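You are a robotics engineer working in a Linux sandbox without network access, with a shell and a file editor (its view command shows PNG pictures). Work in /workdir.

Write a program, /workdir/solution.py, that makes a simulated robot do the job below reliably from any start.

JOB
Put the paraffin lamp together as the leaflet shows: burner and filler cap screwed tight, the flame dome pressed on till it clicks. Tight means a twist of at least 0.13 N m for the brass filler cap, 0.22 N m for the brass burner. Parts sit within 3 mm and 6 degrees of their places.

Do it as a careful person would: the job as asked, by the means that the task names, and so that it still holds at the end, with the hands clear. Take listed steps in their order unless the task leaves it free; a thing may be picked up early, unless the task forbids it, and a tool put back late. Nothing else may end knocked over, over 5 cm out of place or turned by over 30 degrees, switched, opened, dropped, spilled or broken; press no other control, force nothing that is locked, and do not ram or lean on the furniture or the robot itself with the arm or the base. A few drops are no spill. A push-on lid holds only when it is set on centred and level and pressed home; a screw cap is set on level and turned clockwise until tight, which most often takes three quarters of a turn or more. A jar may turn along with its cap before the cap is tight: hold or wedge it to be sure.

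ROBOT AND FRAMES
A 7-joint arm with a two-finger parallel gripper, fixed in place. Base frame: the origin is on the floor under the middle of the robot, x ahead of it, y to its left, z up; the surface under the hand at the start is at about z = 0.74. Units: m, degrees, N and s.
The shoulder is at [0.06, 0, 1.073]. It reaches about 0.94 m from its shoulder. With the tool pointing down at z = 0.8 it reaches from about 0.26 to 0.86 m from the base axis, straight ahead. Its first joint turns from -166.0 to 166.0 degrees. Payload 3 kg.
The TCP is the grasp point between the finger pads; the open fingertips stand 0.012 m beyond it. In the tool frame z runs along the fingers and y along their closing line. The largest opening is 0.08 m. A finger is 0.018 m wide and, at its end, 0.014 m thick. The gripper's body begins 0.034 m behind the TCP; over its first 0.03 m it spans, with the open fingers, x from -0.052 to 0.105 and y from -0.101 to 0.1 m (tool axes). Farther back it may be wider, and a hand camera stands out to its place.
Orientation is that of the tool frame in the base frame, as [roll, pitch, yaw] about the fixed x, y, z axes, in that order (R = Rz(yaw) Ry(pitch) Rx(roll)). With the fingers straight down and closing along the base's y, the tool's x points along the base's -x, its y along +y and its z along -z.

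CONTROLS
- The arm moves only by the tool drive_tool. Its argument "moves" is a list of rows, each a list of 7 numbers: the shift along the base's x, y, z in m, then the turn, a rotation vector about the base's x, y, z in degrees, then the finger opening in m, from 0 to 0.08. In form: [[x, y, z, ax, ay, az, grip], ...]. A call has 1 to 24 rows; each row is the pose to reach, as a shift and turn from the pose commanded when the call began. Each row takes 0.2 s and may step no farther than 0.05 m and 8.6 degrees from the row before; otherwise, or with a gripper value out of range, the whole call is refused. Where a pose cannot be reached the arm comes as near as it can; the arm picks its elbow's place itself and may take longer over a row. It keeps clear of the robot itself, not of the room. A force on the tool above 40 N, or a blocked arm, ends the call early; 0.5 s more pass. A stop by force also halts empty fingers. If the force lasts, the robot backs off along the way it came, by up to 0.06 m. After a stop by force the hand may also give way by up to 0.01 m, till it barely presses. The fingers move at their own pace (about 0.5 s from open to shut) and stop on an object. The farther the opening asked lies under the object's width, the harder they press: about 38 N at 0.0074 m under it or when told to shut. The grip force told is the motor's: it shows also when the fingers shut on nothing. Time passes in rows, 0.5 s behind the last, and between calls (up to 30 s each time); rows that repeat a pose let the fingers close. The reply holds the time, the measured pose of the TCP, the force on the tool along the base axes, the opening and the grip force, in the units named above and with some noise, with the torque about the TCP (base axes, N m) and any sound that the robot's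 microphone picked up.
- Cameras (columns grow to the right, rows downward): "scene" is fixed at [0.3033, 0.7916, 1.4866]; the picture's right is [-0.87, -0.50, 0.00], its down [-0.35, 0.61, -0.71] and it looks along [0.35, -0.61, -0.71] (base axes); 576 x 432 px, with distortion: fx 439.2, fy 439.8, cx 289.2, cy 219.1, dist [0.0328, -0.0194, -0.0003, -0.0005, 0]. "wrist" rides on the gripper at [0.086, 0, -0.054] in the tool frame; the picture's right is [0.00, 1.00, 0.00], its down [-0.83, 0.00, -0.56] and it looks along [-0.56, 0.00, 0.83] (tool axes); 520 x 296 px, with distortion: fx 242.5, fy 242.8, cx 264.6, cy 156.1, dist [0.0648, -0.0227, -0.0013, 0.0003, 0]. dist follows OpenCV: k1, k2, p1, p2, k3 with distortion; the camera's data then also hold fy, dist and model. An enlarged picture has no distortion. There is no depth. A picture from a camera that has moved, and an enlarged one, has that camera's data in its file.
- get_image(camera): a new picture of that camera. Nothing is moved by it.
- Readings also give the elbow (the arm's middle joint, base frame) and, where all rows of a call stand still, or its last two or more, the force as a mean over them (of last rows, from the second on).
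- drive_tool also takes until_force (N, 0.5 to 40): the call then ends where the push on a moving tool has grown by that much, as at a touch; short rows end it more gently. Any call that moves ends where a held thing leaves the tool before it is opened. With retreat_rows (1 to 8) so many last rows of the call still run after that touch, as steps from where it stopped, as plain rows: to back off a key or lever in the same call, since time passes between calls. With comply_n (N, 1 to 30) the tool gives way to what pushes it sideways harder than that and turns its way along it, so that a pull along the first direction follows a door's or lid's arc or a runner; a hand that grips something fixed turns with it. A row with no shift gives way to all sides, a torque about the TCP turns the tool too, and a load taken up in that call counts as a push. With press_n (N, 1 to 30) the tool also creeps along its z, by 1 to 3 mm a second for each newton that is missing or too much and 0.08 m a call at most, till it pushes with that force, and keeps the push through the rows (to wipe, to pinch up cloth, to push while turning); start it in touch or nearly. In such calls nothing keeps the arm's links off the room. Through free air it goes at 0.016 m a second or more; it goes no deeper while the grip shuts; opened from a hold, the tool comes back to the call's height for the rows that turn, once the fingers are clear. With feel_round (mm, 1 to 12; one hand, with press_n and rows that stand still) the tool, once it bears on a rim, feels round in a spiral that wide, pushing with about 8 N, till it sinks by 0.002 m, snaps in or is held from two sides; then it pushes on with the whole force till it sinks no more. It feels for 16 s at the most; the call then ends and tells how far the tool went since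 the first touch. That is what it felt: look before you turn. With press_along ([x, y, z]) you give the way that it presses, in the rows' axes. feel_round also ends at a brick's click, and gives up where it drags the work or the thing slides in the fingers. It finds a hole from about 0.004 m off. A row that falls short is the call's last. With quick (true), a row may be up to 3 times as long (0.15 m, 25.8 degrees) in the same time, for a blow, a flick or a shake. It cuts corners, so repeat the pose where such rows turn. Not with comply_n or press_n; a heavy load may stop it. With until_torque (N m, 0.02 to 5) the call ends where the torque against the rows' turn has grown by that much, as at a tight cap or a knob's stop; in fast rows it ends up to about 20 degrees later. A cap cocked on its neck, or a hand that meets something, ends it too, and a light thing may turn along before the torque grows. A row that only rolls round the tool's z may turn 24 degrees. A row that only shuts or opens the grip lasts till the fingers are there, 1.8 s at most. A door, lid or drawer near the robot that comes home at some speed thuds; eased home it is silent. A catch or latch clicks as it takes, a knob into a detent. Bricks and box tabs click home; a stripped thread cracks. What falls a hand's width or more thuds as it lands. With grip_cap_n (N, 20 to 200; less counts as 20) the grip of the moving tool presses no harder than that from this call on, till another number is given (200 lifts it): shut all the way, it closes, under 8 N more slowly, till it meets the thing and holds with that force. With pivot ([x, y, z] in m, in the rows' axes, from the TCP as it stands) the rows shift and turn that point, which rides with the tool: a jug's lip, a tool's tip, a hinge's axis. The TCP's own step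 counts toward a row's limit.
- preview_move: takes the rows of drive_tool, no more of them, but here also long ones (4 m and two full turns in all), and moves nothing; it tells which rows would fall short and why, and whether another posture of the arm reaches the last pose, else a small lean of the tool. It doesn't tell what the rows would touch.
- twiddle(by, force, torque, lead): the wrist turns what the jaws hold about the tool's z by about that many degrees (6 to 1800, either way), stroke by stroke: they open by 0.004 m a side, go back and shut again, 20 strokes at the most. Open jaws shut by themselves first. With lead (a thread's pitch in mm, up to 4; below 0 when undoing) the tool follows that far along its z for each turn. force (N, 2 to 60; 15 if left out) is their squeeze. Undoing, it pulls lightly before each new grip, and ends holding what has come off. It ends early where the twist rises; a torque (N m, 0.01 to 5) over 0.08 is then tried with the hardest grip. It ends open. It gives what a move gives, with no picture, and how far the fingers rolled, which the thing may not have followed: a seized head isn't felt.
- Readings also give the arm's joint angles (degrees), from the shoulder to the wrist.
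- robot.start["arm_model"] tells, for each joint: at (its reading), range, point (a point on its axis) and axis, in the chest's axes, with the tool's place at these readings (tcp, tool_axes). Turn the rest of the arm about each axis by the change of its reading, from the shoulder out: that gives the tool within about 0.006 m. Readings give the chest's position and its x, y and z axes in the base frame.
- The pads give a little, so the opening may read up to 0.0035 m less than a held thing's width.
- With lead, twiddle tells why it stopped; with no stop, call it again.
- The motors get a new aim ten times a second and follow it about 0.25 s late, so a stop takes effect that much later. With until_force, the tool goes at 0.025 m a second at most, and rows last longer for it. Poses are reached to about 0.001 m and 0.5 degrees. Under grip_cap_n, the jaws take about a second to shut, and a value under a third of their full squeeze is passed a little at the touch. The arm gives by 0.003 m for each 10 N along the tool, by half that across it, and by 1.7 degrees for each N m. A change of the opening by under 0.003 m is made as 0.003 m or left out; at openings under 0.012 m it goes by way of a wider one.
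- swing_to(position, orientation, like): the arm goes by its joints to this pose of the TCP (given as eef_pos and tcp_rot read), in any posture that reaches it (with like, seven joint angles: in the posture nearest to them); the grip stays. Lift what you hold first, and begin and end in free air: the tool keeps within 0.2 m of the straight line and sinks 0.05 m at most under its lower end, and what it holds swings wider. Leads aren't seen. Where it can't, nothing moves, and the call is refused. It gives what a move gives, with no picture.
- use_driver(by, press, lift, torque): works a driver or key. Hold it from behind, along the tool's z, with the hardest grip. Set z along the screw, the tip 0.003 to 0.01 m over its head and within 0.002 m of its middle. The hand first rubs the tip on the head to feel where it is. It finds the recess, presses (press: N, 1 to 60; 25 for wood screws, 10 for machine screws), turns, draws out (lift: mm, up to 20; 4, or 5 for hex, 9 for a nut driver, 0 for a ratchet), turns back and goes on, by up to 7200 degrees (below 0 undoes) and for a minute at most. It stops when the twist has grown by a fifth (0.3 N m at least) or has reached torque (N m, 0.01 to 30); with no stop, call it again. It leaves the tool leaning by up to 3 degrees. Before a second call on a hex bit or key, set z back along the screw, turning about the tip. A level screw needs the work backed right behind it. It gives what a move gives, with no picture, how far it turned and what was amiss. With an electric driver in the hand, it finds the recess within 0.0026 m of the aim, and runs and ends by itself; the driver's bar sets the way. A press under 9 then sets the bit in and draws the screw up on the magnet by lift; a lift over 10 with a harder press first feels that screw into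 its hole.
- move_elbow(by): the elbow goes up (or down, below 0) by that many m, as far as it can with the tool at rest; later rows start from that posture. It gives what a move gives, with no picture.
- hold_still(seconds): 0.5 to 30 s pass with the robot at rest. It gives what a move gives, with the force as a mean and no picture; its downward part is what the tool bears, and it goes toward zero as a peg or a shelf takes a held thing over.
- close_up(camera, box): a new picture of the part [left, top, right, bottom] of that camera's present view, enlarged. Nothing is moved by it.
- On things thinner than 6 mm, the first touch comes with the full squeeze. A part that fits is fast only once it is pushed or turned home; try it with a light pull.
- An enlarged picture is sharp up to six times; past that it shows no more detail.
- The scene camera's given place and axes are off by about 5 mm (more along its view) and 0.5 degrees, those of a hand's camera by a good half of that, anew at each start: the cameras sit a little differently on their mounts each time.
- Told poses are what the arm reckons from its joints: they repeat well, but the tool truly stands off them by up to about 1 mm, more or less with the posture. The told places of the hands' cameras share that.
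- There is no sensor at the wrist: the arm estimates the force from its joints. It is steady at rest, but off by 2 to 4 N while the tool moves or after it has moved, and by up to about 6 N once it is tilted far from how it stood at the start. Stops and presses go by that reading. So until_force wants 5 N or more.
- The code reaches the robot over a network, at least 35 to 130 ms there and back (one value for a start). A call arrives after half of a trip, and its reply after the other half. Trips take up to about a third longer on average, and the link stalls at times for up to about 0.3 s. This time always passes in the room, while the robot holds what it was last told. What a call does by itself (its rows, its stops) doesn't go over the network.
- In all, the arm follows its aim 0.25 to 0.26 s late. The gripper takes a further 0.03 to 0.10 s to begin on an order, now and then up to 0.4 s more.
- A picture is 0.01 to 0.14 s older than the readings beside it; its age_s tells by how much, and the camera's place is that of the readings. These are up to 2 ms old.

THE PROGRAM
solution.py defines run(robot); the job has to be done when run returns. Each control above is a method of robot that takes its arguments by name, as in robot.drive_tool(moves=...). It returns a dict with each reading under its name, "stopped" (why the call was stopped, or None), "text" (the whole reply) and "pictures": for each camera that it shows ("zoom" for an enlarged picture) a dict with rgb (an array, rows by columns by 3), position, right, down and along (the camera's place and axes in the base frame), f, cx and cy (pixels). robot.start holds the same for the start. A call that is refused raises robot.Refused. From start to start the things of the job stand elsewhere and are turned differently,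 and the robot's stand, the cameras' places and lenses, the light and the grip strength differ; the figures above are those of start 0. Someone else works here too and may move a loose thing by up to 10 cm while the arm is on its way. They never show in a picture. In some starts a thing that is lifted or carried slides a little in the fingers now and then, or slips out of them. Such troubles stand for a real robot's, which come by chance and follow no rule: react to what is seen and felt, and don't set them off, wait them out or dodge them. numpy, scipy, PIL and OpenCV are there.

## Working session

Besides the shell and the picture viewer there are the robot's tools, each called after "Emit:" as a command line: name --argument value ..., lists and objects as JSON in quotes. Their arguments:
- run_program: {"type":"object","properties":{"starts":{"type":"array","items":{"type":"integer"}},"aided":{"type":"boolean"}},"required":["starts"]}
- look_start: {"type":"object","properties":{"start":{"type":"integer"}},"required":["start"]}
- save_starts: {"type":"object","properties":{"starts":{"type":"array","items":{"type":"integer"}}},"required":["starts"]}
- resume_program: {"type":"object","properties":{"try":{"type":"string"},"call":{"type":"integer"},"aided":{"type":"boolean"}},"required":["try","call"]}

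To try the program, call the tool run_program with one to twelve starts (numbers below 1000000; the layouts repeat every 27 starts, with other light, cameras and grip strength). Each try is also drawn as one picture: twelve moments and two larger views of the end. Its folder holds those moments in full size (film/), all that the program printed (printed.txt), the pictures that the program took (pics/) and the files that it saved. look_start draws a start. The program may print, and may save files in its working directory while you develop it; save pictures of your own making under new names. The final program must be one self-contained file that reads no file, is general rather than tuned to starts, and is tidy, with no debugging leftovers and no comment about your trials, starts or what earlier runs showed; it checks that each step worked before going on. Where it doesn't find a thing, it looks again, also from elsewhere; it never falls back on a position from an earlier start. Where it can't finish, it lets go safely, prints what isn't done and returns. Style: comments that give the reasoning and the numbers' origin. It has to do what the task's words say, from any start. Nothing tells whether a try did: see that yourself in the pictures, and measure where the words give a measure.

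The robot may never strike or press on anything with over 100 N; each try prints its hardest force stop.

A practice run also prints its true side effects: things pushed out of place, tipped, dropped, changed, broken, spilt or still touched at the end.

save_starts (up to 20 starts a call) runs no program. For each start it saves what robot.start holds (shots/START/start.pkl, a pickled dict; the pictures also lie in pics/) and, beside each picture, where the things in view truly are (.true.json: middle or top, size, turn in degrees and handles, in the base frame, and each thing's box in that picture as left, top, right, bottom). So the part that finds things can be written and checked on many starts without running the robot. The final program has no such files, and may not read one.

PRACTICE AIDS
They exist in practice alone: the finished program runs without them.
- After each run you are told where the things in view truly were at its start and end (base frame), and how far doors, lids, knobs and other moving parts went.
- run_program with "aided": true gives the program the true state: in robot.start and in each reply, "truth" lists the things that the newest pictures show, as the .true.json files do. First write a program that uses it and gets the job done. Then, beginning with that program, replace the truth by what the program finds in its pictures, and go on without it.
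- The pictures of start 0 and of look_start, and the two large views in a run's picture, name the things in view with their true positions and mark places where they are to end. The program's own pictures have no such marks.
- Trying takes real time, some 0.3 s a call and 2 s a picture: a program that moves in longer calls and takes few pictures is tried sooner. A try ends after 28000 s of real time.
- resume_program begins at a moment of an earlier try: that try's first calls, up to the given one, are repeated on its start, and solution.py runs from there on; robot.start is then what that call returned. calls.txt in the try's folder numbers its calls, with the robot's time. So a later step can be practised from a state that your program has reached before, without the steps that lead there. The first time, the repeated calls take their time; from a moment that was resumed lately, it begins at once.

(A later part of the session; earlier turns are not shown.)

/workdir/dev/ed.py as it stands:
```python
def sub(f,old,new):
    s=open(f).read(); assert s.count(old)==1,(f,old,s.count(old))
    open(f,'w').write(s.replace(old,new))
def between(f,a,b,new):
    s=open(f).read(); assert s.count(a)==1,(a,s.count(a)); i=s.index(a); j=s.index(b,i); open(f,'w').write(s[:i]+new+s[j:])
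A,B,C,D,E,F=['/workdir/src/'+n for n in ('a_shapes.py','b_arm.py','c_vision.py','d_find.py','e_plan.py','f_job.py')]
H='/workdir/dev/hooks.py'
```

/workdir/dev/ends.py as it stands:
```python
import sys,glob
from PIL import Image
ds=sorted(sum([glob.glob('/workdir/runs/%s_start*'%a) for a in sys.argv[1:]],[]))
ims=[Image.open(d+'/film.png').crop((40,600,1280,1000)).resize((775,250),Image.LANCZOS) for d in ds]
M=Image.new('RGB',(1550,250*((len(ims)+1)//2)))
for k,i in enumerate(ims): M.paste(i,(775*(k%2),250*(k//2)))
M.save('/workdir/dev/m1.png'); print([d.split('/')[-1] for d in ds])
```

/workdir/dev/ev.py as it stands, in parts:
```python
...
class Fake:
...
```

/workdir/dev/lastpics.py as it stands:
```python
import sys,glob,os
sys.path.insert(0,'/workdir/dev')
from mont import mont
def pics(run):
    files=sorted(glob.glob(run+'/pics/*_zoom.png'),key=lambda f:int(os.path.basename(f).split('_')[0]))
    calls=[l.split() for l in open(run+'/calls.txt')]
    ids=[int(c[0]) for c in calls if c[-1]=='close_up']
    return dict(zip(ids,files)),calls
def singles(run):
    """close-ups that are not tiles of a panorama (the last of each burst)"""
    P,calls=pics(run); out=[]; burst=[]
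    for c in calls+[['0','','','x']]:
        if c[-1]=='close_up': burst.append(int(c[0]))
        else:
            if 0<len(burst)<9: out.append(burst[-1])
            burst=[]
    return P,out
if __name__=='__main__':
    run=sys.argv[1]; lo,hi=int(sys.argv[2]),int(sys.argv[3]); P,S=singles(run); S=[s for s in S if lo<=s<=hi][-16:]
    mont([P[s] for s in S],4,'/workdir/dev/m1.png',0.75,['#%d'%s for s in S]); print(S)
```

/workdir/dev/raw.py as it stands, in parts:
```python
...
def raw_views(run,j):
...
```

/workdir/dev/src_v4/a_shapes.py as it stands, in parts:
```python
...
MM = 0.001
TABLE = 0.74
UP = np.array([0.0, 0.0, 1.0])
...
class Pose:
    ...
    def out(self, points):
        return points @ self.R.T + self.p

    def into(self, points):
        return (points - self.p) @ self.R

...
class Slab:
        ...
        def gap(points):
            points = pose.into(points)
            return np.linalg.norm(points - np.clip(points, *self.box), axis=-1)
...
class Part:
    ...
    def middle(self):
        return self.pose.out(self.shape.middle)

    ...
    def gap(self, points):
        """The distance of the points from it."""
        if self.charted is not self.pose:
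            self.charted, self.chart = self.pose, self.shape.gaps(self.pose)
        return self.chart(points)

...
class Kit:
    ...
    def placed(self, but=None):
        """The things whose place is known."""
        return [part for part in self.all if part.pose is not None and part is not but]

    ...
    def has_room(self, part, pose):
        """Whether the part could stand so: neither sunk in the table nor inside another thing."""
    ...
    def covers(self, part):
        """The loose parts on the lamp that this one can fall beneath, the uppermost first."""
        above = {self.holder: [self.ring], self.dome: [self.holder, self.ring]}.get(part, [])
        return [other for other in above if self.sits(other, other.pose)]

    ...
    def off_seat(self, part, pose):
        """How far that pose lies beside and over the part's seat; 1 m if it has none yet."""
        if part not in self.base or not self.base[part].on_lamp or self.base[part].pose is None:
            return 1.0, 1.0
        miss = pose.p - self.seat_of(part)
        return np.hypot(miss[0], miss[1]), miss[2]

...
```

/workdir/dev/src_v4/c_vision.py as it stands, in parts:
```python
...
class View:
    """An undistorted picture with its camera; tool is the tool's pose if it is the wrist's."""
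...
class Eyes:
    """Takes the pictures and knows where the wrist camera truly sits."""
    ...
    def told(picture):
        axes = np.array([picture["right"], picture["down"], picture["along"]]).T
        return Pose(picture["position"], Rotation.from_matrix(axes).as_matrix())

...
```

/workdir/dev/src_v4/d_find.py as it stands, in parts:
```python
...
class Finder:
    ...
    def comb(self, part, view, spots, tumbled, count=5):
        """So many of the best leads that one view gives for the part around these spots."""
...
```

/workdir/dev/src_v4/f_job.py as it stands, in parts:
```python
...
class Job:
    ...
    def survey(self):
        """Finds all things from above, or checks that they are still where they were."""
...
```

```bash
cd /workdir; python - <<'EOF'
import sys; sys.path.insert(0,'dev')
from ed import *
between(A,"        # Large before small: what","        self.tank.on_lamp =",'''        # Large before small: what has been found cannot be taken for something else. The glass
        # comes last, since its faint outline fits well enough over parts that are not yet known.
        self.all = [self.tank, self.neck, self.filler, self.leaflet, self.shade, self.ring,
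                    self.block, self.holder, self.cork, self.board, self.burner, self.dome,
                    self.wick, self.cap, self.red, self.chimney]
''')
between(A,"    def has_room(","    def covers(",'''    def has_room(self, part, pose):
        """Whether the part could stand so: clear of the other things and not sunk in the table."""
        if part not in self.order or self.off_seat(part, pose)[0] < 0.012:
            return True
        # Heights from afar are a few millimetres off; the board's rails are no higher than that.
        shape, points = part.shape, pose.out(part.shape.dense[::7]) + UP * MM
        for other in self.placed(but=part):
            if other.fell or other is self.board:
                continue
            x, y, z = pose.into(other.middle)
            encloses = shape.glass and np.hypot(x, y) < shape.radius and 0 < z < shape.height
            if encloses and not other.on_lamp or np.mean(other.gap(points) == 0) >= 0.45:
                return False
        return points[:, 2].min() > TABLE - 8 * MM

''')
EOF
cat > dev/g13.py <<'EOF'
"""first survey round on recorded pictures: every part's score, and the chimney's best false lead"""
import sys,re,io,contextlib; sys.path.insert(0,'/workdir/dev')
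from replay import *
for n in map(int,sys.argv[1:]):
    run=glob.glob('/workdir/runs/0[45][80]_start%d'%n)[0]
    st=pickle.load(open('/workdir/shots/%d/start.pkl'%n,'rb')); j=Job(Fake(st))
    get,panos=raw_views(run,j); F,calls=pics(run); it=iter(panos); rises=[]
    class Again(Exception): pass
    def rise(*a):
        rises.append(a)
        if len(rises)>3: raise Again
    j.rise=rise; j.eyes.panorama=lambda: get(next(it))
    scene=[i for i in F if Image.open(F[i]).width==576]
    def take(cam):
        p=json.load(open(F[scene[0]][:-3]+'json')); p['rgb']=np.array(Image.open(F[scene[0]]).convert('RGB'))
        return View(p,Eyes.told(p),j.eyes.grey['scene'])
    j.eyes.take=take
    leads=[]; comb=j.finder.comb
    def comb2(part,*a,**k):
        r=comb(part,*a,**k)
        if part is j.kit.chimney: leads.extend(r)
        return r
    j.finder.comb=comb2
    buf=io.StringIO(); again=''
    with contextlib.redirect_stdout(buf):
        try: j.survey()
        except Again: again='SECOND ROUND'
    low=[(a,b) for a,b in re.findall(r'find ([a-z ]+) (\d\.\d\d)',buf.getvalue()) if float(b)<.62 and 'chimney'!=a[-7:]]
    leads.sort(key=lambda l:-l[0]); s,p=leads[0]
    false=max([l[0] for l in leads if np.linalg.norm(l[1].p-p.p)>.03],default=0)
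    true={t['name']:t['centre'] for f in glob.glob('/workdir/shots/%d/pics/*.true.json'%n) for t in (lambda d: d if isinstance(d,list) else d['things'])(json.load(open(f))) if 'centre' in t}
    from sv import NAMES
    err={k:round(1000*float(np.linalg.norm(getattr(j.kit,k).middle[:2]-true[v][:2]))) for k,v in NAMES.items() if v in true and k!='leaflet' and getattr(j.kit,k).pose is not None}
    print(n,'chimney %.2f next %.2f'%(s,false),'err',err.get('chimney'),'worst',max(err.items(),key=lambda e:e[1]),low,again,flush=True)
EOF
time (python dev/g13.py 130 112 113 114 115 116 117 118 119 120 121 122 & python dev/g13.py 123 124 125 126 127 128 129 131 132 133 134 135; wait)
```

```text
130 chimney 0.45 next 0.28 err 1 worst ('cork', 3) [] 
123 chimney 0.65 next 0.34 err 5 worst ('wick', 6) [] 
112 chimney 0.64 next 0.41 err 3 worst ('cap', 6) [] 
124 chimney 0.52 next 0.39 err 1 worst ('dome', 13) [] 
113 chimney 0.59 next 0.37 err 1 worst ('cork', 11) [] 
125 chimney 0.62 next 0.45 err 1 worst ('dome', 4) [] 
114 chimney 0.65 next 0.39 err 7 worst ('cap', 9) [] 
126 chimney 0.65 next 0.46 err 3 worst ('tank', 4) [] 
115 chimney 0.60 next 0.37 err 3 worst ('wick', 4) [] 
127 chimney 0.68 next 0.36 err 2 worst ('cork', 5) [] 
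116 chimney 0.63 next 0.33 err 2 worst ('shade', 3) [] 
128 chimney 0.77 next 0.42 err 1 worst ('cork', 3) [] 
117 chimney 0.65 next 0.39 err 3 worst ('tank', 4) [] 
129 chimney 0.63 next 0.39 err 5 worst ('red', 6) [] 
118 chimney 0.69 next 0.39 err 3 worst ('wick', 5) [] 
131 chimney 0.70 next 0.37 err 5 worst ('dome', 6) [] 
119 chimney 0.58 next 0.34 err 5 worst ('red', 5) [] 
132 chimney 0.72 next 0.36 err 4 worst ('holder', 5) [] 
120 chimney 0.70 next 0.38 err 2 worst ('red', 7) [('red washer', '0.47')] 
133 chimney 0.72 next 0.42 err 4 worst ('wick', 7) [('filler cap', '0.58')] 
Still running in the background as job /tmp/bash_jobs.1000/e91fc3f5361e (pid 20880).
```

```bash
cd /workdir; tail -5 /tmp/bash_jobs.1000/e91fc3f5361e/stdout; cat /tmp/bash_jobs.1000/e91fc3f5361e/rc; cmp solution.py dev/final_v4.py && echo same
```

```text
121 chimney 0.69 next 0.40 err 3 worst ('red', 5) [] 
134 chimney 0.72 next 0.40 err 5 worst ('wick', 6) [] 
122 chimney 0.54 next 0.31 err 6 worst ('red', 6) [] 
135 chimney 0.68 next 0.38 err 3 worst ('tank', 4) [] 
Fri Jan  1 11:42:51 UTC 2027
0
same
```

```bash
cd /workdir; python dev/final.py; cp solution.py dev/final_v5.py; python -c "import solution"; diff dev/final_v4.py solution.py
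```

```text
1871 lines
unused: []
unused local outline {'eye'}
unused local hides {'eye'}
dev words: []
335c335,336
<         # Large before small: what has been found cannot be taken for something else.
---
>         # Large before small: what has been found cannot be taken for something else. The glass
>         # comes last, since its faint outline fits well enough over parts that are not yet known.
337,338c338,339
<                     self.chimney, self.block, self.holder, self.cork, self.board, self.burner,
<                     self.dome, self.wick, self.cap, self.red]
---
>                     self.block, self.holder, self.cork, self.board, self.burner, self.dome,
>                     self.wick, self.cap, self.red, self.chimney]
349c350
<         """Whether the part could stand so: neither sunk in the table nor inside another thing."""
---
>         """Whether the part could stand so: clear of the other things and not sunk in the table."""
353,356c354,362
<         points = pose.out(part.shape.dense[::7]) + UP * MM
<         return points[:, 2].min() > TABLE - 8 * MM and all(
<             other.fell or other is self.board or np.mean(other.gap(points) == 0) < 0.45
<             for other in self.placed(but=part))
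---
>         shape, points = part.shape, pose.out(part.shape.dense[::7]) + UP * MM
>         for other in self.placed(but=part):
>             if other.fell or other is self.board:
>                 continue
>             x, y, z = pose.into(other.middle)
>             encloses = shape.glass and np.hypot(x, y) < shape.radius and 0 < z < shape.height
>             if encloses and not other.on_lamp or np.mean(other.gap(points) == 0) >= 0.45:
>                 return False
>         return points[:, 2].min() > TABLE - 8 * MM
```

Emit:
run_program --starts '[157,136,137,138,139,140]' --aided false

```text
start 157: the program ran to its end; ended at 705 s after 571 calls; force stops 0; side effects: none; picture: runs/053_start157/film.png
truly, at the start (base frame, m): paraffin lamp tank middle [0.818, 0.086, 0.787], turned 56.0 degrees; small red washer middle [0.591, 0.027, 0.742], turned 178.0 degrees; wick tube middle [0.737, 0.361, 0.777], turned -138.0 degrees; cork washer middle [0.504, -0.016, 0.756], turned -77.0 degrees; shade ring middle [0.821, -0.122, 0.747], turned -73.0 degrees; chimney holder middle [0.465, 0.244, 0.748], turned 155.0 degrees; glass chimney middle [0.776, 0.271, 0.81], turned -1.0 degrees; lamp shade middle [0.788, -0.33, 0.789], turned 109.0 degrees; brass filler cap middle [0.639, -0.017, 0.748], turned -39.0 degrees; brass burner middle [0.481, 0.066, 0.757], turned -96.0 degrees; steel flame dome middle [0.6, 0.101, 0.751], turned 144.0 degrees; washer board middle [0.509, -0.041, 0.747], turned -77.0 degrees
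truly, at the end (base frame, m): paraffin lamp tank middle [0.818, 0.086, 0.787], turned 56.0 degrees; shade ring middle [0.817, 0.086, 0.851], turned -7.0 degrees; glass chimney middle [0.816, 0.087, 0.922], turned 55.0 degrees; lamp shade middle [0.815, 0.086, 0.897], turned 151.0 degrees; washer board middle [0.51, -0.041, 0.747], turned -77.0 degrees
The lamp is put together.

start 136: the program ran to its end; ended at 742 s after 583 calls; force stops 0; side effects: none; picture: runs/053_start136/film.png
truly, at the start (base frame, m): paraffin lamp tank middle [0.681, 0.216, 0.787], turned -142.0 degrees; small red washer middle [0.539, 0.288, 0.742], turned -102.0 degrees; wick tube middle [0.555, 0.087, 0.777], turned 80.0 degrees; cork washer middle [0.451, 0.115, 0.756], turned -52.0 degrees; shade ring middle [0.762, -0.024, 0.747], turned -172.0 degrees; chimney holder middle [0.626, 0.361, 0.748], turned 98.0 degrees; glass chimney middle [0.716, 0.388, 0.81], turned 149.0 degrees; lamp shade middle [0.668, -0.213, 0.789], turned -40.0 degrees; brass filler cap middle [0.521, -0.108, 0.748], turned -44.0 degrees; brass burner middle [0.622, 0.457, 0.757], turned -155.0 degrees; steel flame dome middle [0.583, 0.536, 0.751], turned 53.0 degrees; washer board middle [0.466, 0.095, 0.747], turned -52.0 degrees
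truly, at the end (base frame, m): paraffin lamp tank middle [0.68, 0.215, 0.787], turned -143.0 degrees; small red washer middle [0.637, 0.183, 0.822], turned 18.0 degrees; shade ring middle [0.679, 0.215, 0.851], turned -83.0 degrees; chimney holder middle [0.679, 0.215, 0.856], turned 15.0 degrees; glass chimney middle [0.678, 0.215, 0.922], turned -153.0 degrees; lamp shade middle [0.677, 0.215, 0.897], turned 29.0 degrees; brass filler cap middle [0.637, 0.183, 0.832], turned 30.0 degrees; steel flame dome middle [0.68, 0.215, 0.869], turned 5.0 degrees; washer board middle [0.466, 0.095, 0.747], turned -52.0 degrees
The lamp is put together.

start 137: the program ran to its end; ended at 758 s after 630 calls; force stops 0; side effects: none; picture: runs/053_start137/film.png
truly, at the start (base frame, m): paraffin lamp tank middle [0.684, 0.067, 0.787], turned -45.0 degrees; small red washer middle [0.394, 0.025, 0.742], turned 118.0 degrees; wick tube middle [0.611, 0.316, 0.777], turned 67.0 degrees; cork washer middle [0.52, 0.052, 0.756], turned -98.0 degrees; shade ring middle [0.682, -0.157, 0.747], turned -72.0 degrees; chimney holder middle [0.54, 0.358, 0.748], turned -148.0 degrees; glass chimney middle [0.657, 0.433, 0.81], turned 159.0 degrees; lamp shade middle [0.575, -0.379, 0.789], turned 93.0 degrees; brass filler cap middle [0.467, -0.212, 0.748], turned 167.0 degrees; brass burner middle [0.501, 0.147, 0.757], turned 104.0 degrees; steel flame dome middle [0.466, 0.217, 0.751], turned 47.0 degrees; washer board middle [0.516, 0.028, 0.747], turned -98.0 degrees
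truly, at the end (base frame, m): paraffin lamp tank middle [0.684, 0.066, 0.787], turned -45.0 degrees; shade ring middle [0.684, 0.066, 0.851], turned -37.0 degrees; chimney holder middle [0.684, 0.066, 0.856], turned -170.0 degrees; glass chimney middle [0.683, 0.066, 0.922], turned -161.0 degrees; lamp shade middle [0.684, 0.067, 0.897], turned 166.0 degrees; brass filler cap middle [0.722, 0.028, 0.832], turned -130.0 degrees; washer board middle [0.516, 0.028, 0.747], turned -98.0 degrees; wick block middle [0.53, 0.25, 0.763], turned -90.0 degrees
Looking again: the chimney holder is not where it was.
The lamp is put together.

start 138: the program ran to its end; ended at 763 s after 630 calls; force stops 0; side effects: none; picture: runs/053_start138/film.png
truly, at the start (base frame, m): paraffin lamp tank middle [0.572, 0.171, 0.787], turned 76.0 degrees; small red washer middle [0.769, -0.135, 0.742], turned -138.0 degrees; wick tube middle [0.704, 0.439, 0.777], turned -70.0 degrees; cork washer middle [0.609, 0.026, 0.756], turned -76.0 degrees; shade ring middle [0.773, 0.033, 0.747], turned -13.0 degrees; chimney holder middle [0.753, 0.3, 0.748], turned 165.0 degrees; glass chimney middle [0.614, 0.656, 0.81], turned 4.0 degrees; lamp shade middle [0.714, -0.271, 0.789], turned 35.0 degrees; brass filler cap middle [0.578, -0.138, 0.748], turned 47.0 degrees; brass burner middle [0.633, 0.425, 0.757], turned 17.0 degrees; steel flame dome middle [0.61, 0.517, 0.751], turned -12.0 degrees; washer board middle [0.615, 0.002, 0.747], turned -76.0 degrees
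truly, at the end (base frame, m): paraffin lamp tank middle [0.572, 0.172, 0.787], turned 73.0 degrees; shade ring middle [0.572, 0.172, 0.851], turned 64.0 degrees; chimney holder middle [0.572, 0.172, 0.856], turned -150.0 degrees; glass chimney middle [0.573, 0.173, 0.922], turned -158.0 degrees; lamp shade middle [0.572, 0.173, 0.897], turned 36.0 degrees
Looking again: the shade ring is not where it was.
The lamp is put together.

start 139: the program ran to its end; ended at 744 s after 572 calls; force stops 0; side effects: none; picture: runs/053_start139/film.png
truly, at the start (base frame, m): paraffin lamp tank middle [0.796, 0.082, 0.787], turned 11.0 degrees; small red washer middle [0.658, 0.147, 0.742], turned 153.0 degrees; wick tube middle [0.741, 0.206, 0.777], turned -98.0 degrees; cork washer middle [0.575, -0.074, 0.756], turned -116.0 degrees; shade ring middle [0.761, -0.091, 0.747], turned -93.0 degrees; chimney holder middle [0.544, 0.05, 0.748], turned -102.0 degrees; glass chimney middle [0.447, 0.271, 0.81], turned -12.0 degrees; lamp shade middle [0.536, -0.336, 0.789], turned 14.0 degrees; brass filler cap middle [0.653, -0.27, 0.748], turned -54.0 degrees; brass burner middle [0.71, 0.414, 0.757], turned 83.0 degrees; steel flame dome middle [0.669, 0.078, 0.751], turned -119.0 degrees; washer board middle [0.564, -0.096, 0.747], turned -116.0 degrees; wick block middle [0.63, 0.25, 0.763], turned -90.0 degrees
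truly, at the end (base frame, m): paraffin lamp tank middle [0.796, 0.082, 0.787], turned 11.0 degrees; shade ring middle [0.796, 0.082, 0.851], turned -10.0 degrees; glass chimney middle [0.796, 0.083, 0.922], turned 29.0 degrees; lamp shade middle [0.796, 0.083, 0.897], turned 96.0 degrees; steel flame dome middle [0.796, 0.082, 0.869], turned -110.0 degrees; wick block middle [0.63, 0.25, 0.763], turned -90.0 degrees
The lamp is put together.

start 140: the program ran to its end; ended at 789 s after 654 calls; force stops 0; side effects: none; picture: runs/053_start140/film.png
truly, at the start (base frame, m): paraffin lamp tank middle [0.39, -0.3, 0.787], turned -141.0 degrees; small red washer middle [0.583, -0.446, 0.742], turned -79.0 degrees; wick tube middle [0.686, -0.253, 0.777], turned 149.0 degrees; cork washer middle [0.437, -0.49, 0.756], turned -155.0 degrees; shade ring middle [0.479, -0.647, 0.747], turned -150.0 degrees; chimney holder middle [0.773, -0.198, 0.748], turned -54.0 degrees; glass chimney middle [0.668, -0.333, 0.81], turned 126.0 degrees; lamp shade middle [0.281, -0.745, 0.789], turned 91.0 degrees; brass filler cap middle [0.136, -0.44, 0.748], turned 53.0 degrees; brass burner middle [0.605, -0.566, 0.757], turned -74.0 degrees; steel flame dome middle [0.552, -0.076, 0.751], turned 101.0 degrees; washer board middle [0.414, -0.5, 0.747], turned -155.0 degrees
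truly, at the end (base frame, m): paraffin lamp tank middle [0.39, -0.299, 0.787], turned -143.0 degrees; wick tube middle [0.391, -0.3, 0.831], turned -72.0 degrees; shade ring middle [0.39, -0.298, 0.851], turned 161.0 degrees; chimney holder middle [0.39, -0.3, 0.856], turned -11.0 degrees; glass chimney middle [0.389, -0.3, 0.922], turned 179.0 degrees; lamp shade middle [0.39, -0.299, 0.897], turned 72.0 degrees; steel flame dome middle [0.39, -0.299, 0.869], turned 53.0 degrees; wick block middle [0.587, -0.233, 0.763], turned -135.0 degrees
Looking again: the red washer is no longer seen in the fingers.
The lamp is put together.
```

```bash
cd /workdir; cmp solution.py dev/final_v5.py && echo same; python dev/ends.py 053
```

```text
same
['053_start136', '053_start137', '053_start138', '053_start139', '053_start140', '053_start157']
```

View /workdir/dev/m1.png

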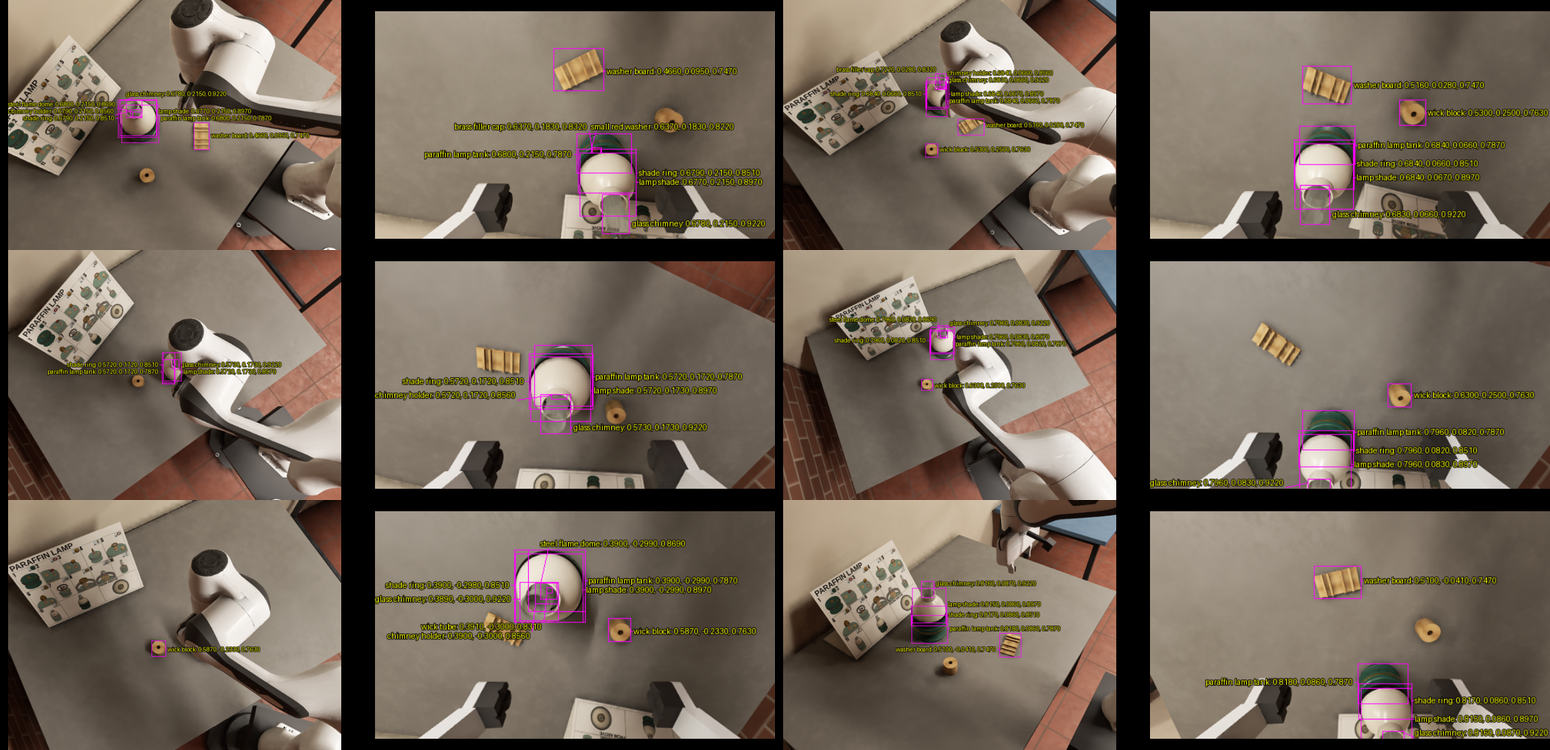

